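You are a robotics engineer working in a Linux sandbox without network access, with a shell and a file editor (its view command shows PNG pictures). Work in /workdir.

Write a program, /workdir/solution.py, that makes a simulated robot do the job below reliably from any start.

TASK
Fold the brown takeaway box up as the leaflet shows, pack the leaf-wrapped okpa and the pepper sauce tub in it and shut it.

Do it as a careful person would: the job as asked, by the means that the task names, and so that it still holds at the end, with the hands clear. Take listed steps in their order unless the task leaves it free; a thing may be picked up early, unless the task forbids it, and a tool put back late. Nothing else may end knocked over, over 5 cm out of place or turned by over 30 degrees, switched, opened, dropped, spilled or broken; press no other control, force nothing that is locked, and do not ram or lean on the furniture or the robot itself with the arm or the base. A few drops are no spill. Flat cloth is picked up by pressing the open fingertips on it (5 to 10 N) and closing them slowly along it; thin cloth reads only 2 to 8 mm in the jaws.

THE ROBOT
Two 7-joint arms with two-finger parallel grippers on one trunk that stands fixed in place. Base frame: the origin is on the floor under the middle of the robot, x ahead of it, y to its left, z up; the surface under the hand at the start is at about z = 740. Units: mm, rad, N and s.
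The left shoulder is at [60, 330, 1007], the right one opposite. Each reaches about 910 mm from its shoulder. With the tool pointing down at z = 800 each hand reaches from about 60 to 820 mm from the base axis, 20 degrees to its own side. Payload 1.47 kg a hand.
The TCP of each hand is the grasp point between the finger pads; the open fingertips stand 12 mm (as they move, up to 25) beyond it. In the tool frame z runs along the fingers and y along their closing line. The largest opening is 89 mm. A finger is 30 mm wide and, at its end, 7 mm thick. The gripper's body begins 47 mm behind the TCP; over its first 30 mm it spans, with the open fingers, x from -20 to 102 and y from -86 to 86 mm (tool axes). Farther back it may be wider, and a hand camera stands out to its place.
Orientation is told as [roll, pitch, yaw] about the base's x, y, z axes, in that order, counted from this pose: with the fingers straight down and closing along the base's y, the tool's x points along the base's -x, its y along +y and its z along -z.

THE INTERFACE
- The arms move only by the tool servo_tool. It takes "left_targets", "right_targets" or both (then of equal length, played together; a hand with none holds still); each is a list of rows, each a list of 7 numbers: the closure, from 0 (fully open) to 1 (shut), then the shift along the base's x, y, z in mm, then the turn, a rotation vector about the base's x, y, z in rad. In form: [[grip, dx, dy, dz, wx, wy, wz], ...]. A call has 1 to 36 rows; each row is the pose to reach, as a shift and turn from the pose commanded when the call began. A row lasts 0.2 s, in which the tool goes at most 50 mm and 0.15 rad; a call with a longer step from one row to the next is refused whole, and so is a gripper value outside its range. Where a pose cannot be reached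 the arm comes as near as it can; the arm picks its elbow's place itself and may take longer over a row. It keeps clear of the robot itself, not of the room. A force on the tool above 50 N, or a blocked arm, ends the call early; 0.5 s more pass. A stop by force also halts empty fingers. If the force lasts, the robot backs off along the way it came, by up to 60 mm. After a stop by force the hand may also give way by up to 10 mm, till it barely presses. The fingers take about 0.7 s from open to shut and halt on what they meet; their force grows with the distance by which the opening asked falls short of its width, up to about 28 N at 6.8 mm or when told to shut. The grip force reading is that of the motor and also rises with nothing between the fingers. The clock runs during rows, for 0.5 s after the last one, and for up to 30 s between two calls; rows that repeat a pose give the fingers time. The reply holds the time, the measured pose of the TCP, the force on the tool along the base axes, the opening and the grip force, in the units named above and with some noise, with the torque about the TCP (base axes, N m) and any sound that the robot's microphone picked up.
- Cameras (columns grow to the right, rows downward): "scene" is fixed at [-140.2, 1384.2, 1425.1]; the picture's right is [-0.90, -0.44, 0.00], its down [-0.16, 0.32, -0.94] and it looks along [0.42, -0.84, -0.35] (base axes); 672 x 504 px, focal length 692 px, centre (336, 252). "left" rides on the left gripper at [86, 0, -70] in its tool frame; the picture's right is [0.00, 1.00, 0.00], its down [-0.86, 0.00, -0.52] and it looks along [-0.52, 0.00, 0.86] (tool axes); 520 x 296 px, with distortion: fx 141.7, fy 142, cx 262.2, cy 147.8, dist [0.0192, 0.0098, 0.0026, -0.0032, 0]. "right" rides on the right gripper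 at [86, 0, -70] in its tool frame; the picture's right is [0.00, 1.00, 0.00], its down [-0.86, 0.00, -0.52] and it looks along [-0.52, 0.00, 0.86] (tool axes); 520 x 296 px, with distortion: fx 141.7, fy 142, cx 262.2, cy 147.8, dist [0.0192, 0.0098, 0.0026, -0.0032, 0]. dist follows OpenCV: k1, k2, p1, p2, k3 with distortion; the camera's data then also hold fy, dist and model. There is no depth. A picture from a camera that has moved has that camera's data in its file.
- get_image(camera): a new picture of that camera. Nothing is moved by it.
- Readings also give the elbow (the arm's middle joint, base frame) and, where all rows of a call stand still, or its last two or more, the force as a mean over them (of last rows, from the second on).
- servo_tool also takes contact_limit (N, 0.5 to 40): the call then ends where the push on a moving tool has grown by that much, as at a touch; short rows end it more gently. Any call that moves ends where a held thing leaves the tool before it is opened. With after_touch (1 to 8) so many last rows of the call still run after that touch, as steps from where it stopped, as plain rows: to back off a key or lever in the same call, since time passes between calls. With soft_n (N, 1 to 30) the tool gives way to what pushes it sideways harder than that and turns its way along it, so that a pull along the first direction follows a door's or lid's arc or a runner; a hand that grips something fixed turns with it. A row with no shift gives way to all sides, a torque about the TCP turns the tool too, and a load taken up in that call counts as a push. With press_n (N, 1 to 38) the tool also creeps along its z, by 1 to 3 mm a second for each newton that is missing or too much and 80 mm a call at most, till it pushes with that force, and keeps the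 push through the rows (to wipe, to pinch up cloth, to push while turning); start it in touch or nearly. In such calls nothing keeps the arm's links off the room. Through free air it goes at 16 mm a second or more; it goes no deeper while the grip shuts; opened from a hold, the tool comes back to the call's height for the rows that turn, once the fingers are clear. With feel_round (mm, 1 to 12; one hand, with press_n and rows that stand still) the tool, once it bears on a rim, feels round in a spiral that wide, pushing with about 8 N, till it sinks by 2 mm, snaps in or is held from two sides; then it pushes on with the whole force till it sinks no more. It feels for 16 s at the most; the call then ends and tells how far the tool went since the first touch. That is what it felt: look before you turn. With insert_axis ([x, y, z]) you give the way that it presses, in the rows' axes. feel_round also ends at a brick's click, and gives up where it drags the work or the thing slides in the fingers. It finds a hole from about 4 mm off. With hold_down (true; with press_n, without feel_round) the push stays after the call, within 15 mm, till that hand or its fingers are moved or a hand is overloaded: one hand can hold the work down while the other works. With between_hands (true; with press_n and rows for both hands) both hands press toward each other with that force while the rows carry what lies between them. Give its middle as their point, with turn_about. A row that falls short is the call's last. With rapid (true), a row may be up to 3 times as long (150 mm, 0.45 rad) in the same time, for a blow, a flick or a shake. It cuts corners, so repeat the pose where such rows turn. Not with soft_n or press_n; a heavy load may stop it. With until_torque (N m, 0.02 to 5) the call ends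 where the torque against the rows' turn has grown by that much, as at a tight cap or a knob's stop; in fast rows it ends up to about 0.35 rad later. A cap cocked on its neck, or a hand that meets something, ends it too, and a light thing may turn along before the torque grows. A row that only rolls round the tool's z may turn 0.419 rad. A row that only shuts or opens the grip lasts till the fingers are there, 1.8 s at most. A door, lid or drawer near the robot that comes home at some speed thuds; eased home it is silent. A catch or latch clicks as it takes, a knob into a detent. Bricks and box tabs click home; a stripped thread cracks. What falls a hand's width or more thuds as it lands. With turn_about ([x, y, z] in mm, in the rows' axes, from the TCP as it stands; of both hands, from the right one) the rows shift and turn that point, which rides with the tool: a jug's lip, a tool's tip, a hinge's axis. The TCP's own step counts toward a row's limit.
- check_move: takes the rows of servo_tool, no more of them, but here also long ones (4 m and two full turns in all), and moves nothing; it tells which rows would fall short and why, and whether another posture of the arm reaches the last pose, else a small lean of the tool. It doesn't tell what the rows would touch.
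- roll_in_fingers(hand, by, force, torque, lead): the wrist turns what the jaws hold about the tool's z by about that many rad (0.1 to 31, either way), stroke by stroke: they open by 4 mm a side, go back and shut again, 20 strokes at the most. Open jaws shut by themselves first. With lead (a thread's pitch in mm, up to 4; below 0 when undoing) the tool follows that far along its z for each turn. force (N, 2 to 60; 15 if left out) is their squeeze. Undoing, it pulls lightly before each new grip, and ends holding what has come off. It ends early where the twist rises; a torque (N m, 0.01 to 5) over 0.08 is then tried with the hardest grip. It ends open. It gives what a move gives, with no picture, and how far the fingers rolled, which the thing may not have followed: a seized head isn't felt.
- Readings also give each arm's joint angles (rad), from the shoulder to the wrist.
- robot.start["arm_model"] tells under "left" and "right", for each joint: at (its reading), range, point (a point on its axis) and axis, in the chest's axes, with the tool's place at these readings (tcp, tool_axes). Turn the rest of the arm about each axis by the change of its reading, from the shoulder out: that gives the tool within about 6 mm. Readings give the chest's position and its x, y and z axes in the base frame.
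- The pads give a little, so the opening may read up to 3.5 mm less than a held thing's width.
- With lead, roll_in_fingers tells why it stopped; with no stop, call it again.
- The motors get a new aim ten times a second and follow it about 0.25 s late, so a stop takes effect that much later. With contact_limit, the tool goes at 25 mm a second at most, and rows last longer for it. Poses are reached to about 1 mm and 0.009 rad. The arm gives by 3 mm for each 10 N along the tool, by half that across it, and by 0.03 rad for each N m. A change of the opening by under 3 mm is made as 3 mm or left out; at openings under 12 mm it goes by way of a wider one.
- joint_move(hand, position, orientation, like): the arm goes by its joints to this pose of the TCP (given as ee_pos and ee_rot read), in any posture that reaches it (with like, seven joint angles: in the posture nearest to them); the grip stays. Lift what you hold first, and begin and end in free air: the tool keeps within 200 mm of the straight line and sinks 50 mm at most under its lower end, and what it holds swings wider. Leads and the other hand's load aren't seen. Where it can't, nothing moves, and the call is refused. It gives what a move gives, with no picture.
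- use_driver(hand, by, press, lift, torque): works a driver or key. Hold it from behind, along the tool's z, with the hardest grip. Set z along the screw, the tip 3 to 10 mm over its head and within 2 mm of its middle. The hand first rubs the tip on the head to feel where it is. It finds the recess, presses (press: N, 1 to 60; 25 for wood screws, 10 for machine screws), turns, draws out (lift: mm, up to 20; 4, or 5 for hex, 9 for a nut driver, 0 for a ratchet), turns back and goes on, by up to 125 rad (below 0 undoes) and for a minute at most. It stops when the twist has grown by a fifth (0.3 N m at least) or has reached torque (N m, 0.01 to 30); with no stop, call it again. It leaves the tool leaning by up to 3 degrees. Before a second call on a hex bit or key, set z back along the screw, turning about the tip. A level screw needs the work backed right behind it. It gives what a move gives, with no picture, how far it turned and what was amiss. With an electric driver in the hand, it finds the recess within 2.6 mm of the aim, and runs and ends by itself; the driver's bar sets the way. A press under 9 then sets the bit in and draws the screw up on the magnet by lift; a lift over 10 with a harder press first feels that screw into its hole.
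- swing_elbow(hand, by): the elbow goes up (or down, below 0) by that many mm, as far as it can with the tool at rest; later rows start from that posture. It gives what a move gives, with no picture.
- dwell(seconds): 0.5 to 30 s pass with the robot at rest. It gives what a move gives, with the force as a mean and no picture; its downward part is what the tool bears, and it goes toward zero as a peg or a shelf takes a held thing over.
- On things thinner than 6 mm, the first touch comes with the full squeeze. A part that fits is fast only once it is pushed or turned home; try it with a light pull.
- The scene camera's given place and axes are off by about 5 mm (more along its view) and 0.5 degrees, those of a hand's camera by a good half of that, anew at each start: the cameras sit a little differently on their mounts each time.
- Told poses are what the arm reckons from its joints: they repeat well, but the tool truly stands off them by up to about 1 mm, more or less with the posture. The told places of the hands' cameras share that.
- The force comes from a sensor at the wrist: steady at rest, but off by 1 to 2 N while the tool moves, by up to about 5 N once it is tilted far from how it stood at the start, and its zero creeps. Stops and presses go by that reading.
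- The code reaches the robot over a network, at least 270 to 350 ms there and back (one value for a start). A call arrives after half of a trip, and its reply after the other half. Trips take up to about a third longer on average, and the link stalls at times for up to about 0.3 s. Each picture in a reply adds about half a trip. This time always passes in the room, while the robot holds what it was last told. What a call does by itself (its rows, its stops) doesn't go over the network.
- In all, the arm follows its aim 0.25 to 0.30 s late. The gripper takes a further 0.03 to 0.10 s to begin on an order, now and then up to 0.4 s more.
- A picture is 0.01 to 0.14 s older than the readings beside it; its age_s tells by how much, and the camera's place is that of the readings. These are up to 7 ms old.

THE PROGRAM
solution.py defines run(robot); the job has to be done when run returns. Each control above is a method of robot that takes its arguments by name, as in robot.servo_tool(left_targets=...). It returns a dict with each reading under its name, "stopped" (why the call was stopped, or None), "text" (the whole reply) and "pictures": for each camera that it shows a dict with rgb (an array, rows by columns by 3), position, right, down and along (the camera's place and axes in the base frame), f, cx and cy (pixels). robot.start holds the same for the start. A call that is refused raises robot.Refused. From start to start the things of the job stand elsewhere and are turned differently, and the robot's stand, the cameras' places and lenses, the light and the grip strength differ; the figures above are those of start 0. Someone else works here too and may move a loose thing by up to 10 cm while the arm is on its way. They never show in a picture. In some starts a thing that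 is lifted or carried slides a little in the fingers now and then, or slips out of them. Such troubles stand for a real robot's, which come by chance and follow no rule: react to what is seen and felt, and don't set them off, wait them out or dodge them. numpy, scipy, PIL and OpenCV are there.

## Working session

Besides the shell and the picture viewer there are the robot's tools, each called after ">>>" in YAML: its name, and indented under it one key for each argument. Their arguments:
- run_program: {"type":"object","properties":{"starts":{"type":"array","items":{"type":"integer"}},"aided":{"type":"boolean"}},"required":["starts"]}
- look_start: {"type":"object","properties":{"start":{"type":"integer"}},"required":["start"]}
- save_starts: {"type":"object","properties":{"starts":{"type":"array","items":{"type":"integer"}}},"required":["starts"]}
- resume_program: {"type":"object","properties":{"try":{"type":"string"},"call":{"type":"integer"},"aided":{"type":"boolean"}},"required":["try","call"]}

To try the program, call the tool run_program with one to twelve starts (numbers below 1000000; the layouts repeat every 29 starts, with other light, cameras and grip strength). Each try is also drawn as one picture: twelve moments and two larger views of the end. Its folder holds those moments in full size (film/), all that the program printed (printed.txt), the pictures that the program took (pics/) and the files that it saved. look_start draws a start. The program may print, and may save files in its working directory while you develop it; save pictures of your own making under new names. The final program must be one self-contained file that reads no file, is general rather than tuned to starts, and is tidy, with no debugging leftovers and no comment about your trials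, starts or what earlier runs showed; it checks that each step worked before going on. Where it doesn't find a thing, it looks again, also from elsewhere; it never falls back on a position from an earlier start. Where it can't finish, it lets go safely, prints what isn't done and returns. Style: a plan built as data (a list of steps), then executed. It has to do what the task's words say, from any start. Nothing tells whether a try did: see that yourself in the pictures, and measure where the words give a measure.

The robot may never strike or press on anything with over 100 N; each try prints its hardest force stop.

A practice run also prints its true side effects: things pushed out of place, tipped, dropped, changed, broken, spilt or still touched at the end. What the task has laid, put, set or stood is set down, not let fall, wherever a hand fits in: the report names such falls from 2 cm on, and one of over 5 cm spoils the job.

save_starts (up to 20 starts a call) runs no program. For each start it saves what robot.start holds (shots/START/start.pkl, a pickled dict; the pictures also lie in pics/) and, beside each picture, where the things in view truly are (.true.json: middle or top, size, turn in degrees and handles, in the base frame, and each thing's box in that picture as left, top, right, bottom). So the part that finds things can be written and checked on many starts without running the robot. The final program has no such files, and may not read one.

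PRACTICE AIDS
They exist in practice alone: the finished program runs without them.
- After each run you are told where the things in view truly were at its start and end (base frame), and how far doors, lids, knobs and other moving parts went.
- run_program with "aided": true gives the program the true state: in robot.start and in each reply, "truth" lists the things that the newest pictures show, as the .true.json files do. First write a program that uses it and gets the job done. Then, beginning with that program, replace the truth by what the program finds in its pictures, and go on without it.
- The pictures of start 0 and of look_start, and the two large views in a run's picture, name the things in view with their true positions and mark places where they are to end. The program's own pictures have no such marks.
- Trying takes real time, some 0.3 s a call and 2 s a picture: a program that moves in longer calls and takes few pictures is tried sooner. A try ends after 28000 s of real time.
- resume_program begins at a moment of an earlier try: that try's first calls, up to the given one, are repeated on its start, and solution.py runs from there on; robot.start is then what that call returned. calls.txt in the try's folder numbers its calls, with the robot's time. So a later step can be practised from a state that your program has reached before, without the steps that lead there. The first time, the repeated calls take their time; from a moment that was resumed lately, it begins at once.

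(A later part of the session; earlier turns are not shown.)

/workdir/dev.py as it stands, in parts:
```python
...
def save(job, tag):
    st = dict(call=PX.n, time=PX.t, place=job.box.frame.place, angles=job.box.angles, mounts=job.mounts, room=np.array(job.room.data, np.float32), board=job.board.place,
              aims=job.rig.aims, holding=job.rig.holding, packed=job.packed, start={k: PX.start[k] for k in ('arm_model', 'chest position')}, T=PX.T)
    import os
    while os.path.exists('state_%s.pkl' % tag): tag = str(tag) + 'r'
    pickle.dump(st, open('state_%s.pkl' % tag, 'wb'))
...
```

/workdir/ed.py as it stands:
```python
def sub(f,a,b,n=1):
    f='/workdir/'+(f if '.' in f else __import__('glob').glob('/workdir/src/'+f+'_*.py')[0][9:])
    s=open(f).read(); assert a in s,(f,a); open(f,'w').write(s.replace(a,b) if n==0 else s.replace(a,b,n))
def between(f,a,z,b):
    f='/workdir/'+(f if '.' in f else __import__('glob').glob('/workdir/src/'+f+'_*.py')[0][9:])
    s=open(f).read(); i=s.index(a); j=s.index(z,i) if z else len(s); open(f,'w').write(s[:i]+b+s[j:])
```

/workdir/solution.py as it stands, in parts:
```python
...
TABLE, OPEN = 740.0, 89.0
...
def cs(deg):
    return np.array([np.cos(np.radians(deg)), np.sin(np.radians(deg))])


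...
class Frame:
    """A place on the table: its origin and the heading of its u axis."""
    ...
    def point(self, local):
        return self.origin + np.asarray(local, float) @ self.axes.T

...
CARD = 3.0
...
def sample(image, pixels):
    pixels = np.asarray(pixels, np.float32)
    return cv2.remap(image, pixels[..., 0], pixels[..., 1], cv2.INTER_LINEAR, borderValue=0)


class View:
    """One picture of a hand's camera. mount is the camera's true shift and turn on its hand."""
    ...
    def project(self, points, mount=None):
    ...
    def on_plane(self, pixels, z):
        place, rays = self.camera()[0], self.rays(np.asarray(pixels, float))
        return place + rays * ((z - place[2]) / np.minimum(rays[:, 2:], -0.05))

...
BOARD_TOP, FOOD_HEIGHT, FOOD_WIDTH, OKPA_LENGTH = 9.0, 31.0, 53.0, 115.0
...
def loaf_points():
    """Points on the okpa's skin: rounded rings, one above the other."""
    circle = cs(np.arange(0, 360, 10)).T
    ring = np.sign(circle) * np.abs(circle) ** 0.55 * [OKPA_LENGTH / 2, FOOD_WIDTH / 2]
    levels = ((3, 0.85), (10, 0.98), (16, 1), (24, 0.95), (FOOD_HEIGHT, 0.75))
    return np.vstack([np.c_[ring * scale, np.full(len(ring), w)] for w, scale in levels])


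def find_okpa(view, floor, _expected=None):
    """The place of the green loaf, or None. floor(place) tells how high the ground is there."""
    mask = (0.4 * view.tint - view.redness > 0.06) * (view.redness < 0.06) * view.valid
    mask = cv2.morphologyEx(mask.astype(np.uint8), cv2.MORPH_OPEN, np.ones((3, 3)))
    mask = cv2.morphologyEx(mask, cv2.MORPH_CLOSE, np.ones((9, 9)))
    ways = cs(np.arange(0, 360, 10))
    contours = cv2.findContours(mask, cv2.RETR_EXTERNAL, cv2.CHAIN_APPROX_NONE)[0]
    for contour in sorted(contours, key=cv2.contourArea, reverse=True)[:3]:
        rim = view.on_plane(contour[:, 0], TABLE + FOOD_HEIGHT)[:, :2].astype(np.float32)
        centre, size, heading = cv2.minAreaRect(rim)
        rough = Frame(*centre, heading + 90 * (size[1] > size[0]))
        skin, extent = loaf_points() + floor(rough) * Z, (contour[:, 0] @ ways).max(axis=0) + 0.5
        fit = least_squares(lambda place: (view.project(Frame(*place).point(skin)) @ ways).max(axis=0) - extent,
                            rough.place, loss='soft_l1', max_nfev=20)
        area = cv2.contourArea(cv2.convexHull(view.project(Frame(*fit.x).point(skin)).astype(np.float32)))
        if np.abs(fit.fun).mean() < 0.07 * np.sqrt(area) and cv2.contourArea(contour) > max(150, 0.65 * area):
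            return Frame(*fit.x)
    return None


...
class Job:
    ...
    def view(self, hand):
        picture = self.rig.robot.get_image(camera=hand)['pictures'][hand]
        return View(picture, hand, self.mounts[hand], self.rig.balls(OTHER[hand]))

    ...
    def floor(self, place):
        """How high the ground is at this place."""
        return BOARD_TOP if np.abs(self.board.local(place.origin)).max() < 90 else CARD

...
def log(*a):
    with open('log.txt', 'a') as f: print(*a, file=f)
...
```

View /tmp/o.png

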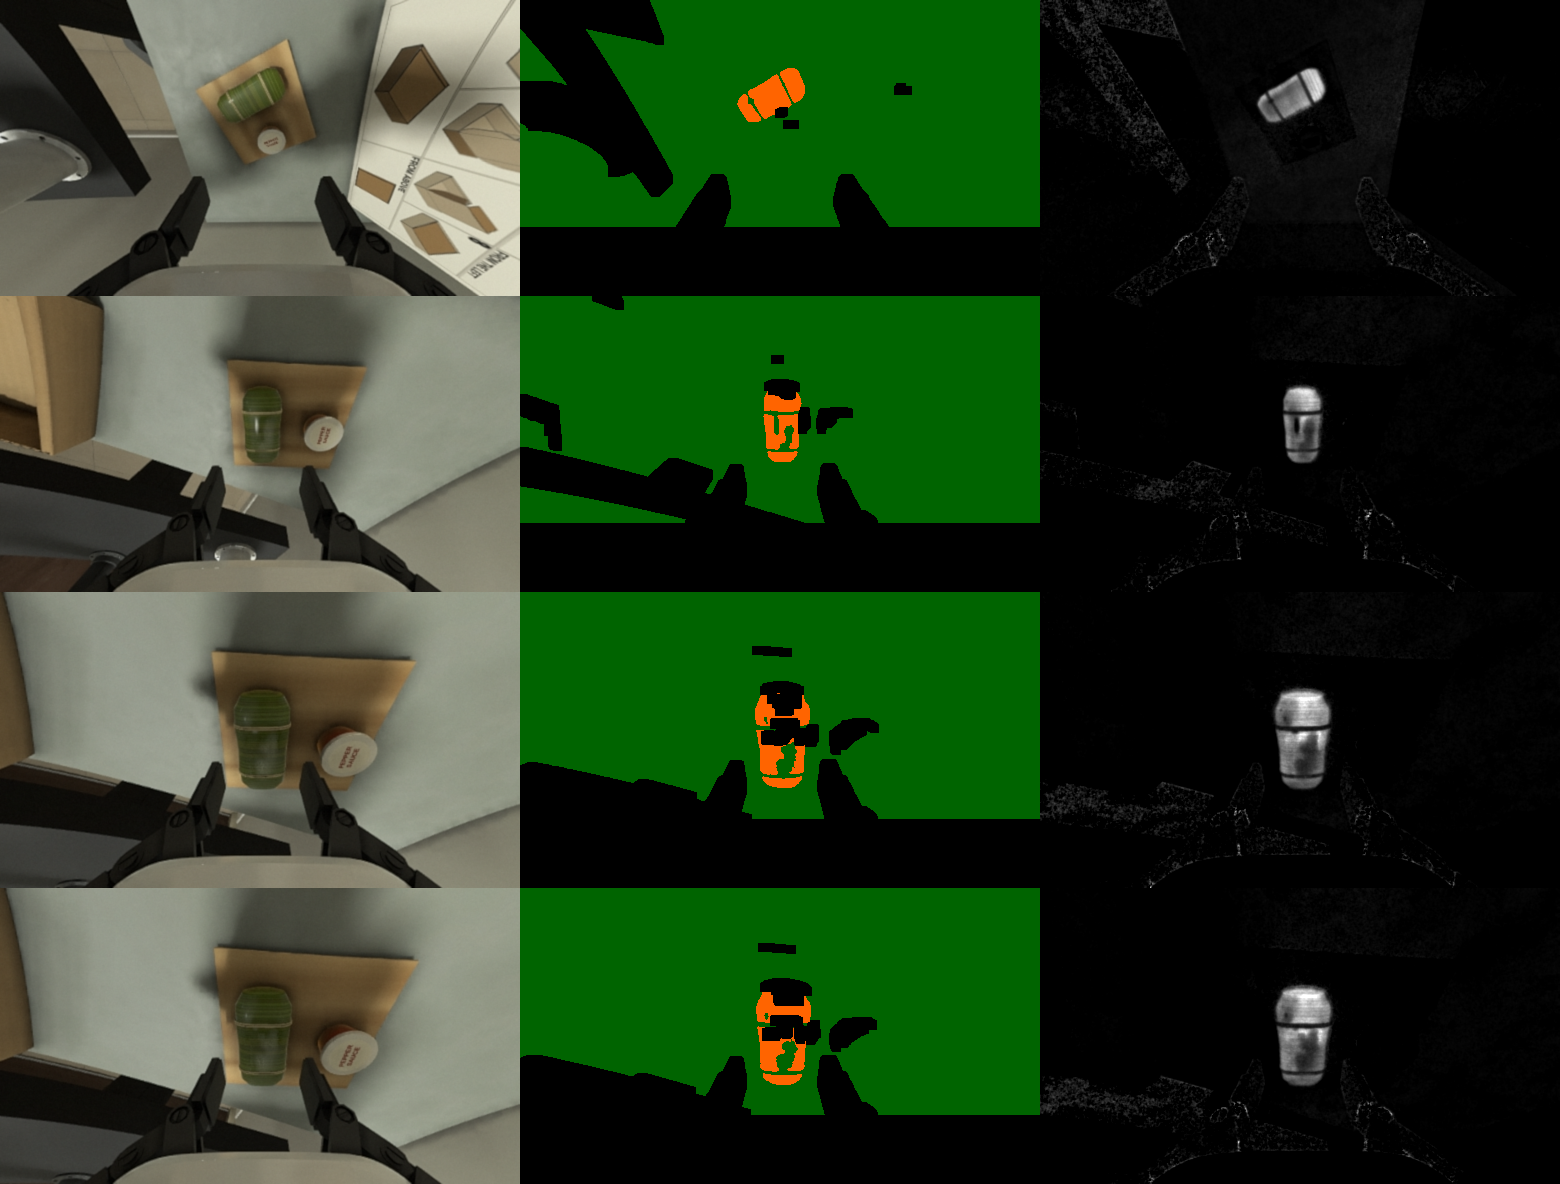

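```bash
cd /workdir && ls runs/071_start134/ runs/071_start134/pics | head -20; ls runs | tail -30 | tr '\n' ' '; cat dev.py | head -120
```

```text
runs/071_start134/:
calls.txt
film
film.png
log.txt
pics
printed.txt
solution.py
state_0.pkl
state_0r.pkl
state_1.pkl
state_2.pkl
state_3.pkl
state_4.pkl
state_5.pkl
state_6.pkl
state_7.pkl
state_8.pkl
state_9.pkl
state_9r.pkl
064_start23 064_start25 064_start6 065_start16 066_start16 067_start16 068_start12 068_start13 068_start15 068_start17 068_start2 068_start3 068_start5 068_start6 068_start8 068_start9 069_start16 070_start16 071_start116 071_start120 071_start123 071_start126 071_start127 071_start130 071_start134 071_start135 071_start136 071_start137 071_start138 071_start139 

# ================================================================ practice harness (not part of the final program)
import base64, pickle, traceback, time
STATE = None
def log(*a):
    with open('log.txt', 'a') as f: print(*a, file=f)
def short(name): return ''.join(w[0] for w in name.split()).upper()
class Proxy:
    def __init__(s, robot):
        s.r = robot; s.start = robot.start; s.Refused = robot.Refused; s.n = STATE['call'] if STATE else 0; s.T = {}; s.t = 0; s.job = None; s.prev = ''
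        s.keep(robot.start)
    def keep(s, r):
        for t in r.get('truth') or []: s.T[t['name'].replace('brown takeaway box ', '')] = t
        s.t = r.get('time', s.t)
    def frame(s):
        b = s.T.get('brown takeaway box')
        return Frame(*b['centre'][:2] - END * (1 - cs(b['tilt'])[0]) * cs(b['yaw'] + 90), b['yaw'] + 90) if b else (s.job.box.frame if s.job.box else WORLD)
    def angles(s): return {short(n): round(t['now']) for n, t in sorted(s.T.items()) if abs(t.get('now', 0)) > 1.6}
    def __getattr__(s, name):
        def call(**kw):
            try: r = getattr(s.r, name)(**kw)
            except s.Refused as e:
                log('   REFUSED', name, str(e)[:200]); raise
            s.n += 1; s.keep(r)
            if name == 'get_image': return r
            F = s.frame(); rig = s.job.rig; old = rig.reading; rig.reading = r
            hands = [h for h in HANDS if h + '_targets' in kw or kw.get('hand') == h or name == 'dwell']
            o = '%d %s' % (s.n, 'J' if name == 'joint_move' else 'D' if name == 'dwell' else 'P' if 'press_n' in kw else 's')
            for h in hands:
                o += ' %s:%.0f,%.0f,%.1f g%.0f' % (h[0], *F.local(rig.pose(h)[:3]), rig.pose(h)[6])
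                f = rig.force(h) @ F.axes
                if 40 < rig.pose(h)[6] < 60 and r[h + '_finger_force'] > 2.5: o += ' G%.1f' % r[h + '_finger_force']
                if np.abs(f).max() > 1.5: o += ' F%.0f,%.0f,%.0f' % tuple(f)
            c = gap_between(rig.balls('left'), rig.balls('right')); c2 = min(gap_to(s.job.room, rig.balls(h)) for h in HANDS)
            if c < 12: o += ' ARMS%.0f' % c
            if r['right_elbow'][1] < -375: o += ' ELBOW%.0f' % r['right_elbow'][1]
            if c2 < 5: o += ' ROOM%.0f' % c2
            rig.reading = old
            A = s.angles(); P = getattr(s, 'A', None) if 'A' in s.__dict__ else {}
            ch = [k for k in sorted(set(A) | set(P)) if abs(A.get(k, 0) - P.get(k, 0)) >= 2]
            s.A = {**P, **{k: A.get(k, 0) for k in ch}}
            o += ''.join(' %s=%d' % (k, A.get(k, 0)) for k in ch)
            b = s.T.get('brown takeaway box')
            if b:
                now = np.array([*F.place, b['tilt']])
                if 'B' not in s.__dict__ or np.abs(now - s.B).max() >= 2: s.B = now; o += ' box=%d,%d,%d,t%d' % tuple(now)
            ex = [l[:150] for l in r['text'].split('\n') if l and not l.startswith(('time', 'left_', 'right_', 'chest', 'left joints', 'right joints', 'taken', 'stops so', 'hardest', 'head pan'))]
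            if 'truth' in r and name != 'joint_move':
                for n, k in (('leaf-wrapped okpa', 'OK'), ('pepper sauce tub', 'TUB')):
                    t = s.T.get(n)
                    if t and np.abs(np.subtract(t['centre'], s.__dict__.get(k, 0))).max() >= 2: s.__dict__[k] = t['centre']; o += ' %s=%d,%d,%d,y%d,t%d' % (k, *F.local(t['centre']), wrap(t['yaw'] - F.heading), t['tilt'])
            if ex or name == 'joint_move': o += ' j%s' % np.round(r[hands[0] + '_joint angles'], 1)
            log(o, *(ex if ex else ()))
            return r
        return call
_fit_box = fit_box
def fit_box(views, box, slack=None, calibrate=False):
    b, shares, doubt = _fit_box(views, box, slack, calibrate); F = PX.frame(); A = PX.angles()
    d = np.r_[F.local(b.frame.origin)[:2], wrap(b.frame.heading - F.heading)]
    off = ''.join(' %s %.0f/%d' % (short(n), a, A.get(short(n).replace('F', 'LF') if n == 'flap' else short(n).replace('W', 'LW') if 'wing' in n else short(n), PX.T['brown takeaway box']['tilt'] if n == 'base' and PX.T else 0)) for n, a in b.angles.items() if slack and slack.get(n, 0) > 2)
    log('   fit', ''.join(v.hand[0] for v in views), 'err %.1f,%.1f,%.1f' % tuple(d), 'share', np.round(shares, 2), 'doubt %.1f' % doubt, off, *(['mount', views[0].mount.round(1)] if calibrate else []))
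    return b, shares, doubt
def _logged(food, key):
    def find(*a):
        F = _finds[key](*a); t = PX.T.get(key)
        log('   food', food.name, F and F.place.round(1), t and (t['centre'], t['yaw'], t['tilt'])); return F
    return find
_finds = {'leaf-wrapped okpa': find_okpa, 'pepper sauce tub': find_tub}
_wrapped = {'okpa': _logged(OKPA, 'leaf-wrapped okpa'), 'sauce tub': _logged(TUB, 'pepper sauce tub')}
Food.find = property(lambda s: _wrapped[s.name])
_best_of = best_of
def best_of(choices, clearance):
    t = time.time(); c = _best_of(choices, clearance); dt = time.time() - t
    def tell(x):
        if isinstance(x, Frame): return str(x.place.round())
        if isinstance(x, np.ndarray): return str(x.round())
        if isinstance(x, list): return 'via %s' % x[len(x) // 2].place.round()
        return type(x).__name__ + str({k: v for k, v in vars(x).items() if k in ('hand', 'side', 'name', 'yaw')}) if hasattr(x, '__dict__') else str(x)
    if not isinstance(c, np.ndarray): log('   chose', *map(tell, c if isinstance(c, tuple) else [c]), 'room %.0f' % clearance(c, -99), '%.1fs' % dt)
    return c
_init = Failed.__init__
def _failed(self, *a): _init(self, *a); log('   FAILED', *a)
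Failed.__init__ = _failed
def save(job, tag):
    st = dict(call=PX.n, time=PX.t, place=job.box.frame.place, angles=job.box.angles, mounts=job.mounts, room=np.array(job.room.data, np.float32), board=job.board.place,
              aims=job.rig.aims, holding=job.rig.holding, packed=job.packed, start={k: PX.start[k] for k in ('arm_model', 'chest position')}, T=PX.T)
    import os
    while os.path.exists('state_%s.pkl' % tag): tag = str(tag) + 'r'
    pickle.dump(st, open('state_%s.pkl' % tag, 'wb'))
_do = do
def do(job, step):
    k = PLAN.index(step); log('== step', k, step.title, 'call', PX.n, 't=%.0f' % PX.t, PX.angles()); save(job, k); _do(job, step)
_Job = Job
class Job(_Job):
    def __init__(s, robot):
        super().__init__(robot); robot.job = s
        if STATE:
            s.box = Box(Frame(*STATE['place']), STATE['angles']); s.mounts = STATE['mounts']; s.room = cKDTree(STATE['room']); s.leaflet = cKDTree(STATE['room'][361:361 + 2580]); s.board = Frame(*STATE['board'])
            s.rig.aims = STATE['aims']; s.rig.holding = STATE['holding']; s.packed = dict(STATE['packed']) if isinstance(STATE['packed'], dict) else dict.fromkeys(STATE['packed'], 30)
            s.surveyed = True
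_run = run
def run(robot):
    global PX
    PX = Proxy(robot)
    if STATE: PX.start = {**robot.start, **STATE['start']}; PX.T = {**STATE['T'], **PX.T}
    try:
        if 'experiment' in globals(): experiment(Job(PX))
        else: _run(PX)
    except Exception:
        log(*[l.strip()[-60:] for l in traceback.format_exc().split('\n') if 'File' in l or 'Error' in l][-5:])
    log('== end call', PX.n, 't=%.0f' % PX.t, PX.angles())
    if PX.job.box and PX.job.board: save(PX.job, 'end')
    print('t=%.0f' % PX.t, PX.angles())
```

```bash
cd /workdir && cat > t12.py <<'EOF'
import json, sys, glob, numpy as np, cv2, re
from PIL import Image
import solution as S
from solution import *
def load(path):
    d = json.load(open(path[:-4]+'.json')); d['rgb'] = np.array(Image.open(path).convert('RGB'))
    return S.View(d, 'right', np.zeros(6), np.array([[5000.,0,0,1]]))
def new(view, floor, _expected=None):
    green = 0.4 * view.tint - view.redness
    mask = (green > 0.06) & (view.redness < 0.06) & (green * view.light > 0.025 * np.median(view.light))
    mask = cv2.morphologyEx(mask.astype(np.uint8), cv2.MORPH_OPEN, np.ones((3, 3)))
    mask = cv2.morphologyEx(mask, cv2.MORPH_CLOSE, np.ones((9, 9)))
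    ways = cs(np.arange(0, 360, 10))
    contours = cv2.findContours(mask, cv2.RETR_EXTERNAL, cv2.CHAIN_APPROX_NONE)[0]
    info=[]
    for contour in sorted(contours, key=cv2.contourArea, reverse=True)[:3]:
        rim = view.on_plane(contour[:, 0], TABLE + FOOD_HEIGHT)[:, :2].astype(np.float32)
        centre, size, heading = cv2.minAreaRect(rim)
        rough = Frame(*centre, heading + 90 * (size[1] > size[0]))
        skin, extent = loaf_points() + floor(rough) * Z, (contour[:, 0] @ ways).max(axis=0) + 0.5
        fit = least_squares(lambda place: (view.project(Frame(*place).point(skin)) @ ways).max(axis=0) - extent,
                            rough.place, loss='soft_l1', max_nfev=20)
        area = cv2.contourArea(cv2.convexHull(view.project(Frame(*fit.x).point(skin)).astype(np.float32)))
        info.append((round(np.abs(fit.fun).mean()/np.sqrt(area),3), round(cv2.contourArea(contour)/area,2), int(area)))
        if np.abs(fit.fun).mean() < 0.07 * np.sqrt(area) and cv2.contourArea(contour) > max(150, 0.65 * area):
            return Frame(*fit.x), info
    return None, info
for run in sorted(glob.glob('runs/068_*')+glob.glob('runs/071_*')):
    lines=open(run+'/log.txt').read().split('\n')
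    last=0; o=run[5:]+': '
    for l in lines:
        m=re.match(r'(\d+) ',l)
        if m: last=int(m.group(1))
        if l.startswith('   food okpa'):
            m=re.search(r'\(\[([-\d., ]+)\], ([-\d.]+), ([-\d.]+)\)',l); c=np.array(eval(m.group(1)))
            p=[q for q in sorted(glob.glob(run+'/pics/*_right.png')) if int(q.split('/')[-1].split('_')[0])>=last][0]
            v=load(p); fl=(lambda p: 9) if c[2]>762 else (lambda p:3)
            a=S.find_okpa(v,fl); b,info=new(v,fl)
            e=lambda F: 'None' if F is None else '%.1f'%np.linalg.norm(F.origin[:2]-c[:2])
            o+=' %s/%s%s'%(e(a),e(b),info[-1:] and (float(info[-1][0]),float(info[-1][1]),len(info)))
    print(o[:330])
EOF
python3 t12.py
```

```text
068_start12:  None/None[] None/None[] None/None[] 346.4/346.4(0.031, 0.97, 1)
068_start13:  None/None[] None/None[] None/None[] 345.8/345.8(0.036, 1.02, 1)
068_start15:  None/None[] None/None[] None/None[] 261.9/261.9(0.034, 1.01, 1)
068_start17:  None/None[] None/None[] None/None[] 422.7/422.7(0.035, 1.02, 1)
068_start2:  None/None[] None/None[] None/None[] 273.5/273.5(0.036, 1.03, 1)
068_start3:  None/None[] None/None[] None/None[] 292.9/292.9(0.026, 0.96, 1)
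068_start5:  None/None[] None/None[] None/None[] 340.4/340.4(0.034, 1.02, 1)
068_start6:  3.6/3.6(0.024, 0.98, 1) 3.6/3.6(0.024, 0.98, 1) 3.6/3.6(0.024, 0.98, 1) 227.6/227.6(0.038, 1.02, 1)
068_start8:  None/None[] None/None[] None/None[] 380.5/380.5(0.023, 0.95, 1)
068_start9:  None/None[] None/None[] None/None[] 239.4/239.4(0.037, 1.01, 1)
071_start116:  None/None[] None/None[] None/None[] 279.2/279.2(0.025, 0.98, 1)
071_start120:  None/None[] None/None[] None/None[] 448.5/448.6(0.042, 1.01, 1)
071_start123:  None/None[] None/None[] None/None[] 280.5/280.5(0.04, 1.04, 1)
071_start126:  None/None[] None/None[] None/None[] 407.6/407.6(0.023, 0.95, 1)
071_start127:  None/None[] 3.9/3.9(0.017, 0.93, 1) 3.9/3.9(0.017, 0.93, 1) 308.6/308.6(0.03, 0.97, 1)
071_start130:  None/None[] None/None[] None/None[] 183.0/183.0(0.023, 0.98, 1)
071_start134:  None/None[] None/None[] None/None[] 2.1/2.1(0.022, 0.98, 1) 2.1/2.1(0.022, 0.98, 1) 2.1/2.1(0.022, 0.98, 1) 2.1/2.1(0.022, 0.98, 1) 2.1/2.1(0.022, 0.98, 1) 2.1/2.1(0.022, 0.98, 1) 2.1/2.1(0.022, 0.98, 1) 2.1/2.1(0.022, 0.98, 1) 2.1/2.1(0.022, 0.98, 1) None/2.5(0.01, 0.95, 1) 2.0/2.0(0.022, 0.97, 1) 2.0/2.0(0.022, 
071_start135:  None/None[] None/None[] None/None[] 408.6/408.6(0.043, 1.02, 1)
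071_start136:  None/None[] None/None[] None/None[] 236.9/236.9(0.027, 1.0, 1)
071_start137:  None/None(0.432, 0.03, 3) None/None(0.432, 0.03, 3) None/None(0.432, 0.03, 3) 357.0/357.0(0.027, 0.97, 1)
071_start138:  None/None[] None/None[] None/None[] 303.3/303.3(0.02, 0.96, 1)
071_start139:  None/None(0.427, 0.03, 1) None/None(0.427, 0.03, 1) None/None(0.427, 0.03, 1) 300.3/300.3(0.025, 0.96, 1)
```

```bash
cd /workdir && ls runs/071_start134/pics | grep png | tr '\n' ' '; grep -B1 'food okpa' runs/071_start134/log.txt | cut -c1-90 | head -12; grep -n 'get_image' runs/071_start134/calls.txt | sed -n 30,45p | cut -c1-100
```

```text
000_left.png 000_right.png 000_scene.png 002_right.png 005_right.png 007_left.png 010_left.png 012_right.png 015_right.png 017_right.png 022_left.png 025_left.png 027_left.png 032_left.png 033_right.png 039_left.png 069_left.png 072_left.png 080_left.png 086_right.png 087_left.png 092_right.png 121_left.png 123_left.png 126_left.png 130_left.png 134_right.png 150_right.png 161_left.png 163_left.png 165_left.png 172_right.png 175_left.png 193_left.png 203_left.png 205_left.png 207_left.png 210_left.png 217_left.png 223_right.png 224_left.png 228_right.png 242_right.png 270_left.png 273_left.png 279_left.png 282_left.png 294_left.png 298_left.png 299_right.png 303_left.png 327_left.png 330_left.png 336_left.png 340_left.png 341_right.png 346_left.png 367_left.png 371_left.png 372_right.png 376_left.png 399_left.png 402_left.png 410_left.png 415_right.png 418_right.png 421_right.png 425_left.png 430_right.png 433_right.png 435_right.png 439_left.png 444_right.png 447_right.png 450_right.png 454_left.png 459_right.png 462_right.png 464_right.png 468_left.png 473_right.png 476_right.png 479_right.png 483_left.png 488_right.png 491_right.png 493_right.png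 497_left.png 363 s r:-325,-101,190.7 g89
   food okpa [ 485.2 -197.6   27.8] ([486.0, -198.0, 765.0], 28.0, 1)
--
366 s r:-289,-79,126.0 g66
   food okpa [ 482.3 -199.6   27.5] ([486.0, -198.0, 765.0], 28.0, 1)
368 s r:-292,-76,62.6 g66
   food okpa None ([486.0, -198.0, 765.0], 28.0, 1)
--
377 s r:-325,-102,189.0 g89
   food okpa [ 485.2 -197.4   28. ] ([486.0, -198.0, 765.0], 28.0, 1)
--
380 s r:-289,-79,124.7 g66
142:142 325.1 s get_image
157:157 375.8 s get_image
166:166 394.4 s get_image
168:168 399.5 s get_image
170:170 405.6 s get_image
173:173 413.3 s get_image
179:179 427.2 s get_image
184:184 435.9 s get_image
185:185 436.4 s get_image
189:189 445.2 s get_image
202:202 470.1 s get_image
227:227 541.1 s get_image
230:230 544.9 s get_image
236:236 560.0 s get_image
239:239 566.0 s get_image
249:249 603.7 s get_image
```

```bash
cd /workdir && python3 - <<'EOF'
s=open('t12.py').read()
s=s[:s.index("for run in sorted")]+'''
for run in sorted(glob.glob('runs/068_*')+glob.glob('runs/071_*')):
    T=[np.array(eval(m)) for m in re.findall(r'food okpa.*\\(\\[([-\\d., ]+)\\]',open(run+'/log.txt').read())]
    o=run[5:]+': '
    for p in sorted(glob.glob(run+'/pics/*_right.png')):
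        v=load(p); near=lambda F: min(T,key=lambda c:np.linalg.norm(F.origin[:2]-c[:2]))
        fl=lambda F: 9 if near(F)[2]>762 else 3
        a=S.find_okpa(v,fl); b,info=new(v,fl)
        e=lambda F: '-' if F is None else '%.1f'%np.linalg.norm(F.origin[:2]-near(F)[:2])
        if (a or b) and int(p.split('/')[-1][:3])>300: o+=' %s/%s'%(e(a),e(b))
    print(o[:330])
'''
open('t12.py','w').write(s)
EOF
python3 t12.py
```

```text
068_start12:  1.5/1.5 2.4/2.8 3.3/3.3 1.7/1.7 4.1/4.1 1.8/1.8 1.1/1.1
068_start13:  2.3/2.3 0.8/0.8 0.9/0.9 2.0/2.0 0.3/0.3 2.3/2.3 5.7/5.7
068_start15:  4.8/4.8 3.7/3.7 3.8/3.8 4.7/4.7 6.0/6.0 4.3/4.3 -/4.5
068_start17:  3.1/3.1 4.1/4.1 3.7/3.7 4.4/4.4 2.4/2.4 4.6/4.6 -/5.7
068_start2:  0.7/0.7 1.1/1.1 0.9/0.9 0.8/0.8 1.1/1.1 0.8/0.8 2.3/2.3
068_start3:  2.0/2.0 1.6/1.6 1.5/1.5 1.2/1.2 0.3/0.3 1.5/1.5 4.7/4.7
068_start5:  3.7/3.7 2.2/2.4 2.3/2.4 1.5/1.5 4.4/4.4 1.3/1.3 1.2/1.2
068_start6:  3.6/3.6 3.5/3.5 4.1/4.1 6.7/6.6 11.5/11.5 18.0/18.1 -/18.5
068_start8:  2.1/2.1 1.4/1.4 1.6/1.6 0.7/0.7 2.3/2.6 0.8/0.8
068_start9:  5.2/5.1 1.2/1.2 0.6/0.6 3.0/3.0 1.9/1.9 2.7/2.8 5.9/5.9
071_start116:  2.8/2.8 2.5/2.5 2.1/2.1 1.8/1.8 1.5/1.5 1.6/1.6
071_start120:  3.3/3.3 5.1/4.5 4.5/4.5 4.7/4.7 2.2/2.2 4.9/4.9 10.8/9.7
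071_start123:  2.9/2.9 3.5/3.5 3.2/3.2 2.7/2.7 5.8/5.8 2.9/2.9 -/1.3
071_start126:  5.3/5.3 2.0/2.1 1.8/1.8 2.9/2.9 3.9/3.9 2.8/2.8
071_start127:  3.9/3.9 3.5/3.5 3.6/3.6 3.6/3.4 5.3/5.3 5.2/5.2 5.4/5.4 4.2/3.9 31.7/31.9
071_start130:  1.9/1.9 1.7/1.7 1.6/1.6 1.8/2.0 1.5/1.5 2.0/2.1 28.3/29.3
071_start134:  2.1/2.1 5.7/3.6 -/2.5 2.0/2.0 4.9/3.3 -/2.5 1.9/1.9 5.4/3.3 -/2.3 2.2/2.2 5.9/3.3 -/2.5 2.2/2.2 4.6/3.3 -/2.9 2.1/2.1 5.6/3.4 -/2.4
071_start135:  6.2/6.2 6.0/6.0 5.5/5.5 4.6/4.6 7.1/7.4 4.5/4.5 -/4.1
071_start136:  1.7/1.7 0.7/0.7 0.3/0.3 1.1/1.1 0.6/0.6 1.0/1.2 -/1.9
071_start137:  4.4/4.4 3.4/3.4 4.1/4.1 1.3/1.3 3.8/4.1 1.1/1.1 2.6/2.6
071_start138:  5.7/5.7 5.0/4.9 5.6/4.5 2.0/2.0 5.9/5.6 2.0/2.0 5.2/5.2
071_start139:  2.3/2.3 1.8/1.8 2.4/2.4 2.3/2.1 3.4/3.4 1.8/2.0
```

```bash
cd /workdir && python3 - <<'EOF'
from ed import *
sub('p3b',"""    mask = (0.4 * view.tint - view.redness > 0.06) * (view.redness < 0.06) * view.valid
""","""    green = 0.4 * view.tint - view.redness
    mask = (green > 0.06) & (view.redness < 0.06) & (green * view.light > 0.025 * np.median(view.light))
""")
EOF
cat > t13.py <<'EOF'
import json, sys, glob, numpy as np, cv2, re
from PIL import Image
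import solution as S
from solution import *
def load(path):
    d = json.load(open(path[:-4]+'.json')); d['rgb'] = np.array(Image.open(path).convert('RGB'))
    return S.View(d, 'right', np.zeros(6), np.array([[5000.,0,0,1]]))
def scores(view, valid, c):
    cell, top = 1.5, TABLE + (CARD + BOARD_TOP) / 2 + FOOD_HEIGHT
    points = np.dstack([*np.indices((300, 300)) - 150, np.zeros((300, 300))]) * cell + view.on_plane([view.centre], top)
    pixels = view.project(points)
    white = cv2.GaussianBlur(sample(np.log(view.light) - np.abs(view.tint), pixels), (0, 0), 1)
    slopes = np.array(np.gradient(white)) * sample(valid, pixels) / (np.hypot(*np.gradient(white)) + 0.02)
    offsets = (np.indices((51, 51)) - 25) * cell
    radius = np.maximum(np.hypot(*offsets), 1)
    ring = np.exp(-((radius - FOOD_WIDTH / 2) / 1.5) ** 2)
    score = sum(cv2.filter2D(slope, -1, -way * ring / ring.sum()) for slope, way in zip(slopes, offsets / radius))
    disc = radius < FOOD_WIDTH / 2 - 4
    score *= cv2.filter2D(sample(np.abs(view.tint), pixels), -1, disc / disc.sum()) < 0.2
    d=np.min([np.linalg.norm(points[...,:2]-x[:2],axis=2) for x in c],axis=0)
    return (score*(d<12)).max(), (score*(d>25)).max()
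for run in sorted(glob.glob('runs/068_*')+glob.glob('runs/071_*')):
    log=open(run+'/log.txt').read()
    T=[np.array(eval(m)) for m in re.findall(r'food sauce tub.*\(\[([-\d., ]+)\]',log)]
    if not T: T=[np.array([*Frame(486,-198,28).origin[:2],0])+[0,-65,0]]
    o=run[5:]+': '
    for p in sorted(glob.glob(run+'/pics/*_right.png'))[-9:-1]:
        v=load(p); g=np.ones_like(v.valid); g[int(0.78*len(g)):]=0
        a=scores(v,v.valid,T); b=scores(v,g,T)
        o+=' %2d/%2d(%2d/%2d)'%(a[0]*100,b[0]*100,a[1]*100,b[1]*100)
    print(o[:330])
EOF
python3 t13.py
```

```text
068_start12:  86/86(46/51) 53/53(53/53)  0/ 0(49/52) 91/91(38/46) 89/89(47/47) 69/69(50/50)  0/ 0(53/59) 93/93(49/54)
068_start13:  80/80(43/51) 51/51(53/53)  0/ 0(41/47) 91/91(34/45) 91/91(47/56) 73/76(45/46)  0/ 0(50/55) 88/94(56/57)
068_start15:  89/89(52/53) 55/55(59/59)  0/ 0(47/47) 90/90(42/46) 90/90(38/46) 73/73(50/50)  0/ 0(50/54) 83/94(47/58)
068_start17:  89/89(43/51) 91/91(43/52) 91/91(36/42) 91/91(41/52) 89/89(37/52) 89/89(37/43)  0/ 0(49/57) 85/94(57/57)
068_start2:  82/85(55/55)  0/ 0(43/49)  0/ 0(48/48) 91/91(47/47) 91/91(45/50) 56/60(49/49)  0/ 0(46/56) 93/93(52/53)
068_start3:  86/86(57/57) 51/51(58/61)  0/ 0(49/49) 90/90(42/49) 89/89(53/53) 68/68(49/49)  0/ 0(49/61) 92/93(52/53)
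068_start5:  74/80(37/52) 55/55(51/51)  0/ 0(46/54) 89/89(40/47) 91/91(48/48) 87/87(41/41) 33/33(60/64) 93/93(48/55)
068_start6:  86/86(45/50)  0/ 0(46/46) 89/89(47/47) 88/88(49/49) 88/88(45/45) 62/62(39/43)  0/ 0(45/54) 88/94(46/59)
068_start8:  92/92(37/37) 92/92(43/57) 71/74(41/51) 92/92(38/38) 91/91(36/40) 88/88(46/46)  0/ 0(57/57) 81/93(53/58)
068_start9:  83/83(56/56) 46/46(51/51)  0/ 0(46/46) 88/88(50/50) 89/89(60/60) 60/60(51/51)  0/12(47/49) 90/94(52/53)
071_start116:  87/87(40/45)  0/ 0(39/45)  0/ 0(46/46) 89/89(41/44) 89/89(51/51) 70/70(45/46)  0/ 0(50/55) 85/93(47/49)
071_start120:  88/88(44/53) 35/35(52/53)  0/ 0(43/51) 91/91(37/38) 88/88(46/47) 82/82(36/42)  0/ 0(49/49) 84/93(50/51)
071_start123:  81/81(51/53) 38/38(52/53) 38/38(53/58) 89/89(56/56) 88/88(47/51) 70/70(39/47)  0/ 0(52/56) 93/93(53/57)
071_start126:  88/88(38/44) 55/55(55/55)  0/ 0(50/50) 92/92(41/41) 91/91(48/48) 62/62(50/51)  0/ 0(48/57) 83/93(49/56)
071_start127:  86/86(49/49) 62/62(44/44) 11/ 7(53/59) 87/87(42/42) 87/87(47/47) 60/60(45/45) 11/ 7(57/58) 93/93(54/60)
071_start130:  85/85(45/45) 49/49(54/54) 39/39(50/55) 86/86(50/54) 85/85(46/46) 61/61(42/46) 25/25(59/59) 90/91(49/58)
071_start134:   0/ 0(85/87)  0/ 0(77/89)  6/ 4(76/83)  0/ 0(86/87)  0/ 0(78/89)  8/ 8(76/82)  0/ 0(86/86)  0/ 0(77/89)
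071_start135:  89/89(48/54)  0/ 0(42/46)  0/ 0(43/52) 90/90(37/55) 89/89(35/49) 84/84(37/45)  0/ 0(50/52) 86/94(51/54)
071_start136:  89/89(55/55) 51/51(58/58)  0/ 0(45/45) 90/90(57/57) 90/90(44/48) 67/74(35/55)  0/ 0(46/54) 89/93(45/57)
071_start137:  85/89(42/42) 56/57(51/51) 45/45(51/58) 92/92(46/51) 90/90(50/50) 84/84(51/51)  0/ 0(54/61) 79/93(51/54)
071_start138:  67/82(41/44) 56/56(53/53)  0/ 0(52/55) 89/89(38/38) 92/92(47/47) 90/90(43/48)  0/ 0(52/65) 85/93(52/53)
071_start139:  77/77(51/51) 53/53(61/61)  0/ 0(55/55) 75/75(44/45) 78/78(43/54) 52/52(55/55)  6/12(55/56) 90/90(54/54)
```

```bash
cd /workdir && grep -n -A14 -B6 'box has moved' runs/071_start127/log.txt | cut -c1-130 | head -70; sed -n 110,260p src/p3_vis.py
```

```text
437-416 s r:-164,203,14.6 g52 G17.6 ROOM-3 TUB=-164,203,25,y18,t0
438-417 s r:-164,203,76.5 g52 G17.3 TUB=-163,203,87,y18,t0
439-418 s r:-29,-1,76.4 g52 G18.1 TUB=-30,-1,87,y18,t0
440-   fit r err 0.7,-0.8,-0.2 share 0.66 doubt 0.7 
441-   fit r err 0.7,-0.8,-0.2 share 0.66 doubt 0.7 
442-   fit r err 37.8,-2.8,-0.3 share 0.74 doubt 1.7 
443:   FAILED the box has moved
444-420 s r:-29,-1,76.6 g52 G17.3
445-421 s r:-164,203,76.8 g52 G17.6 TUB=-164,203,87,y18,t0
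446-422 s r:-164,203,13.9 g52 G17.1 ROOM-4 TUB=-164,203,25,y18,t0 j[ 0.8  0.1  0.1  2.6 -0.   0.5 -0.7] stopped in row 23 (right h
447-423 s r:-164,203,13.2 g61 ROOM-5
448-424 s r:-164,203,125.3 g61
449-425 J l:23,-3,157.3 g0 j[-1.2  0.4  1.7  2.2 -0.5  1.1  2.4]
450-426 s l:23,-3,170.4 g89
451-   fit l err 8.1,-3.1,0.5 share 0.34 doubt 5.7 
452-   fit l err -1.8,-0.8,0.2 share 0.97 doubt 0.9 
453-== step 10 pack the sauce tub call 427 t=1038 {'BW': 38, 'FW': 89, 'IW': 93, 'LBE': 88, 'LFE': 90, 'LLW': 95, 'LS': 89, 'LF': 
454-   chose [480. 150.  95.] Pack{'hand': 'right', 'yaw': 180} room 15 0.3s
455-428 J l:319,-30,292.3 g89 j[-2.   0.5  1.9  1.9 -0.5  1.4  0.1]
456-429 s l:318,-30,279.8 g0
457-430 J r:-167,181,181.1 g61 j[ 0.9 -0.2 -0.   2.4 -0.   1.  -0.7]
--
467-440 s r:-164,200,14.6 g66 ROOM-3
468-441 s r:-164,200,14.4 g52 G16.8 ROOM-4 TUB=-164,200,25,y18,t0
469-442 s r:-164,200,77.3 g52 G16.9 TUB=-165,200,88,y18,t0
470-443 s r:-32,-0,76.6 g52 G17.2 TUB=-32,0,87,y18,t0
471-   fit r err 0.4,-1.3,-0.2 share 0.64 doubt 0.9 
472-   fit r err 35.3,-2.9,-0.2 share 0.76 doubt 1.6 
473:   FAILED the box has moved
474-445 s r:-32,-0,76.6 g52 G16.5
475-446 s r:-163,199,76.2 g52 G16.2 TUB=-164,199,87,y18,t0
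476-447 s r:-163,199,14.0 g52 G16.2 ROOM-5 TUB=-163,198,25,y18,t0 j[ 0.8  0.1  0.1  2.6 -0.   0.5 -0.7] stopped in row 23 (right h
477-448 s r:-164,200,13.4 g61 ROOM-4
478-449 s r:-164,200,124.9 g61
479-450 J l:20,-3,157.2 g0 j[-1.2  0.4  1.7  2.2 -0.5  1.1  2.4]
480-451 s l:21,-3,170.1 g89
481-   fit l err 14.9,-3.3,0.1 share 0.34 doubt 2.6 
482-   fit l err -2.4,-1.2,0.3 share 0.99 doubt 1.0 
483-== step 10 pack the sauce tub call 452 t=1091 {'BW': 38, 'FW': 89, 'IW': 93, 'LBE': 88, 'LFE': 90, 'LLW': 95, 'LS': 89, 'LF': 
484-   chose [480. 150.  95.] Pack{'hand': 'right', 'yaw': 180} room 15 0.3s
485-453 J l:319,-30,292.0 g89 j[-2.   0.5  1.9  1.9 -0.5  1.4  0.1]
486-454 s l:319,-30,280.2 g0
487-455 J r:-167,180,180.8 g61 j[ 0.9 -0.2 -0.   2.4  0.   1.  -0.7]
            return sample(image, pixels[:, None] + np.asarray(steps)[:, None] * normal[:, None])

        mask = across(self.silhouette(box), [-5, -3, -1, 2, 3, 5])
        clear = across(self.valid, [-4, -2, 0, 2, 4]).min(axis=1) > 0.99
        in_view = clear & (mask[:, :3].min(axis=1) > 0.9) & (mask[:, 3:].max(axis=1) < 0.1)
        steps = np.arange(-reach - 4, reach + 4.1, 0.5)
        brown, tint, valid = (np.lib.stride_tricks.sliding_window_view(across(image, steps), 17, axis=1)
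                              for image in (self.brown, self.tint, self.valid))
        inside, outside = tint[..., :4].mean(axis=2), tint[..., -4:].mean(axis=2)
        good = (inside > 0.6 * CARD_TINT) & (np.abs(outside) < 0.4 * CARD_TINT) & (valid.min(axis=2) > 0.99)
        drop = (brown[..., 4:8].sum(axis=2) - brown[..., 9:13].sum(axis=2)) * good
        best, rows = drop.argmax(axis=1), np.arange(len(pixels))
        profile = brown[rows, best]
        floor, ceiling = profile[:, -4:].mean(axis=1), profile[:, :4].mean(axis=1)
        share = np.clip((profile[:, 4:13] - floor[:, None]) / np.maximum(ceiling - floor, 1)[:, None], 0, 1)
        offset = steps[best + 8] + (share.sum(axis=1) - 4.5) / 2
        keep = in_view & (drop[rows, best] > 0)
        return points[keep], panels[keep], (pixels + offset[:, None] * normal)[keep], normal[keep], in_view.sum()


def best_place(evidence, points, weights, headings, near=None):
    """The frame in which the weighted points collect most evidence on the map, and their score."""
    best = (-np.inf, None)
    half = int(np.linalg.norm(points, axis=1).max() / CELL) + 2
    for heading in headings:
        kernel = np.zeros((2 * half + 1, 2 * half + 1), np.float32)
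        cells = np.round(points @ rot(Z, heading)[:2, :2].T / CELL).astype(int) + half
        np.add.at(kernel, tuple(cells.T), weights)
        field = evidence(heading) if callable(evidence) else evidence
        score = cv2.filter2D(field, -1, kernel, borderType=cv2.BORDER_CONSTANT)
        if near is not None:
            score[np.hypot(*(np.indices(MAP_SHAPE) * CELL + (MAP_CORNER - near[:2])[:, None, None])) > 150] = -np.inf
        if score.max() > best[0]:
            cell = np.unravel_index(score.argmax(), MAP_SHAPE)
            best = (score.max(), Frame(*(MAP_CORNER + CELL * np.array(cell)), heading))
    return best[1], best[0]


def patch_with_ring(mask, ring):
    """Map cells of a shape (weight 1) and of a ring round it (weight -1)."""
    around = cv2.dilate(mask, cv2.getStructuringElement(cv2.MORPH_ELLIPSE, (2 * ring + 1, 2 * ring + 1)))
    cells = np.argwhere(around)
    return cells, np.where(mask[tuple(cells.T)] > 0, 1.0, -1.0)


def search_box(views, box, anywhere=False):
    """Rough place of the box, folded as it is known to be."""
    shape = np.zeros((250, 250), np.uint8)
    points, eye = box.placed(), views[0].camera()[0]
    points = eye + (points - eye) * (eye[2] - TABLE) / np.maximum(eye[2] - points[:, 2:], 60)
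    cells = np.round(box.frame.local(points)[:, 1::-1] / CELL + 125).astype(np.int32)
    for number in range(len(PANELS)):
        cv2.fillPoly(shape, [cells[EDGE_PANEL == number]], 1)
    cells, weights = patch_with_ring(shape, 7)
    evidence = sum(view.from_above(np.where(view.card, 1 * (view.tint < 1.4 * CARD_TINT), -1)) for view in views)
    headings = range(-180, 180, 3) if anywhere else box.frame.heading + np.arange(-39, 40, 3)
    frame, _ = best_place(evidence, (cells - 125) * CELL, weights, headings, None if anywhere else box.frame.origin)
    return Box(frame, box.angles)


def guess_angles(views, box, names):
    """The box with these creases at the angles that suit the views best; what they don't show stays as it is."""
    def agreement(trial):
        change = sum(abs(trial.angles[name] - box.angles[name]) for name in names)
        return sum(view.agreement(trial) for view in views) - 1.5 * change

    guesses = [box] + [box.with_angles(dict.fromkeys(names, angle)) for angle in (0, 45) if len(names) > 1]
    for number, guess in enumerate(guesses):
        for name in [*names, *list(names)[:-1]]:
            guess = max((guess.with_angles({name: angle}) for angle in range(0, 125, 5)), key=agreement)
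        guesses[number] = guess
    return max(guesses, key=agreement)


def fit_box(views, box, slack=None, calibrate=False):
    """Fit the box's outline to the views.

    slack tells by how many degrees creases may differ from what box says. With calibrate the
    cameras' mounts are fitted too. Gives the box, the share of its outline that fits, and how
    uncertain its place remains.
    """
    slack = slack or {}
    mounts = {view.hand: view.mount for view in views} if calibrate else {}
    spread = np.r_[100, 100, 30, list(slack.values()), np.tile([3, 3, 3, 0.3, 0.3, 0.3], len(mounts))]
    start = np.r_[box.frame.place, [box.angles[name] for name in slack], *mounts.values()]
    prior = np.r_[start[:3 + len(slack)], np.zeros(6 * len(mounts))]

    def unpack(p):
        fitted = Box(Frame(*p[:3]), box.angles | dict(zip(slack, p[3:])))
        return fitted, dict(zip(mounts, p[3 + len(slack):].reshape(-1, 6)))

    def misses(p):
        fitted, trial = unpack(p)
        return [((view.project(fitted.placed(points, panels), trial.get(view.hand)) - pixels) * normals).sum(axis=1)
                for view, (points, panels, pixels, normals, _) in zip(views, found)]

    p = start
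    for reach in (12, 7, 4, 2.5, 2.5):
        found = [view.outline(unpack(p)[0], reach) for view in views]
        fit = least_squares(lambda p: np.r_[*misses(p), (p - prior) / spread], p, loss='cauchy',
                            f_scale=reach / 4, x_scale='jac', max_nfev=6)
        p = fit.x
        for hand, mount in unpack(p)[1].items():
            mounts[hand][:] = mount
    share = (np.abs(np.concatenate(misses(p))) < 1.3).sum() / max(sum(seen[4] for seen in found), 40)
    variance = np.diag(np.linalg.inv(fit.jac.T @ fit.jac + np.diag(spread ** -2.0)))
    return unpack(p)[0], share, np.sqrt(variance[:2].sum())
```

```bash
cd /workdir && ls runs/071_start127/pics | grep right.png | tail -22 | tr '\n' ' '; grep -h -A1 -E 's r:.* G[0-9.]+ (TUB|OK)=-?[0-9]+,-?[0-9],' runs/068_*/log.txt runs/071_*/log.txt | grep fit | cut -c1-70 | sort -k6,6n | awk '{print $4,$6,$8}' | tr '\n' ';'
```

```text
422_right.png 425_right.png 427_right.png 437_right.png 445_right.png 447_right.png 450_right.png 452_right.png 462_right.png 465_right.png 467_right.png 474_right.png 488_right.png 491_right.png 493_right.png 500_right.png 514_right.png 517_right.png 519_right.png 526_right.png 534_right.png 552_right.png 4.6,0.2,0.2 0.51 71.0;0.4,1.1,-0.0 0.52 0.8;-1.7,1.7,0.1 0.54 0.7;-5.8,-0.7,0.0 0.64 1.1;0.4,-0.6,-0.2 0.64 0.7;0.4,-1.3,-0.2 0.64 0.9;-0.1,0.2,0.2 0.66 0.6;0.7,-0.8,-0.2 0.66 0.7;0.6,0.2,0.3 0.67 0.7;0.8,-0.2,-0.3 0.69 0.7;-1.2,-0.3,-0.0 0.7 0.9;-1.6,-0.5,0.3 0.71 0.6;0.1,1.6,-0.1 0.71 0.9;-0.7,1.1,0.2 0.73 0.7;-1.2,1.0,-0.1 0.76 0.7;1.1,-0.1,0.3 0.79 0.7;-0.2,0.8,0.5 0.84 0.7;1.6,-0.1,-0.7 0.84 1.3;1.7,0.7,0.2 0.84 1.4;1.7,0.4,-0.2 0.87 1.3;1.9,0.4,-0.5 0.87 1.3;-0.3,-0.5,-0.0 0.88 1.1;-0.6,-0.4,0.6 0.88 0.8;0.4,-0.5,-0.7 0.88 0.8;0.5,-0.1,-0.7 0.88 0.8;1.1,0.2,0.1 0.88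 1.3;2.0,-0.6,0.4 0.89 1.2;-0.9,0.3,-0.4 0.9 0.8;1.1,-0.0,0.0 0.9 1.3;1.5,0.7,0.3 0.9 1.3;1.8,1.3,-0.0 0.9 1.4;2.7,0.5,0.4 0.9 1.2;-0.0,-0.1,0.5 0.91 1.3;1.2,0.4,0.6 0.91 1.3;-0.9,0.8,0.3 0.95 1.0;-0.6,1.3,-0.2 0.97 0.7;
```

```bash
cd /workdir && grep -c . /dev/null; grep -E -B1 'fit r err (4.6,0.2,0.2|0.4,1.1,-0.0|-1.7,1.7,0.1|-5.8,-0.7,0.0)' -A3 runs/068_*/log.txt runs/071_*/log.txt | cut -c1-110; python3 - <<'EOF'
from PIL import Image
import glob, numpy as np
ims=[]
for p in ['runs/071_start127/pics/474_right.png','runs/071_start127/pics/437_right.png']:
    ims.append(np.array(Image.open(p).convert('RGB').resize((1040,592))))
Image.fromarray(np.vstack(ims)).save('/tmp/o.png')
EOF
```

```text
0
runs/068_start15/log.txt-378 s r:-29,1,76.4 g52 G16.7 TUB=-29,0,87,y-125,t0
runs/068_start15/log.txt:   fit r err 0.4,1.1,-0.0 share 0.52 doubt 0.8 
runs/068_start15/log.txt-   fit r err 0.6,0.8,0.1 share 0.5 doubt 1.0 
runs/068_start15/log.txt-   fit r err 0.3,0.7,0.2 share 0.54 doubt 2.3 
runs/068_start15/log.txt-380 s r:-29,1,76.6 g52 G17.0
--
runs/071_start120/log.txt-382 s r:-32,0,76.6 g52 G20.9 TUB=-34,0,88,y146,t0
runs/071_start120/log.txt:   fit r err 4.6,0.2,0.2 share 0.51 doubt 71.0 
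runs/071_start120/log.txt-   fit r err -5.4,0.0,0.2 share 0.79 doubt 1.0 
runs/071_start120/log.txt-384 s r:-32,0,76.7 g52 G20.6
runs/071_start120/log.txt-385 s r:-36,-0,76.7 g52 G20.8 TUB=-38,0,88,y146,t0
--
runs/071_start135/log.txt-390 s r:-33,1,76.3 g52 G17.2 TUB=-33,1,86,y150,t0
runs/071_start135/log.txt:   fit r err -5.8,-0.7,0.0 share 0.64 doubt 1.1 
runs/071_start135/log.txt-   fit r err -3.6,-1.2,-0.3 share 0.7 doubt 2.3 
runs/071_start135/log.txt-   fit r err -0.5,-0.9,-0.1 share 0.81 doubt 0.9 
runs/071_start135/log.txt-392 s r:-33,1,76.2 g52 G17.9
--
runs/071_start138/log.txt-392 s r:-31,1,76.9 g52 G17.7 TUB=-31,0,89,y-37,t0
runs/071_start138/log.txt:   fit r err -1.7,1.7,0.1 share 0.54 doubt 0.7 
runs/071_start138/log.txt-   fit r err -1.6,1.6,0.1 share 0.54 doubt 0.6 
runs/071_start138/log.txt-   fit r err -1.7,1.6,0.1 share 0.54 doubt 0.7 
runs/071_start138/log.txt-394 s r:-31,1,76.9 g52 G18.2
```

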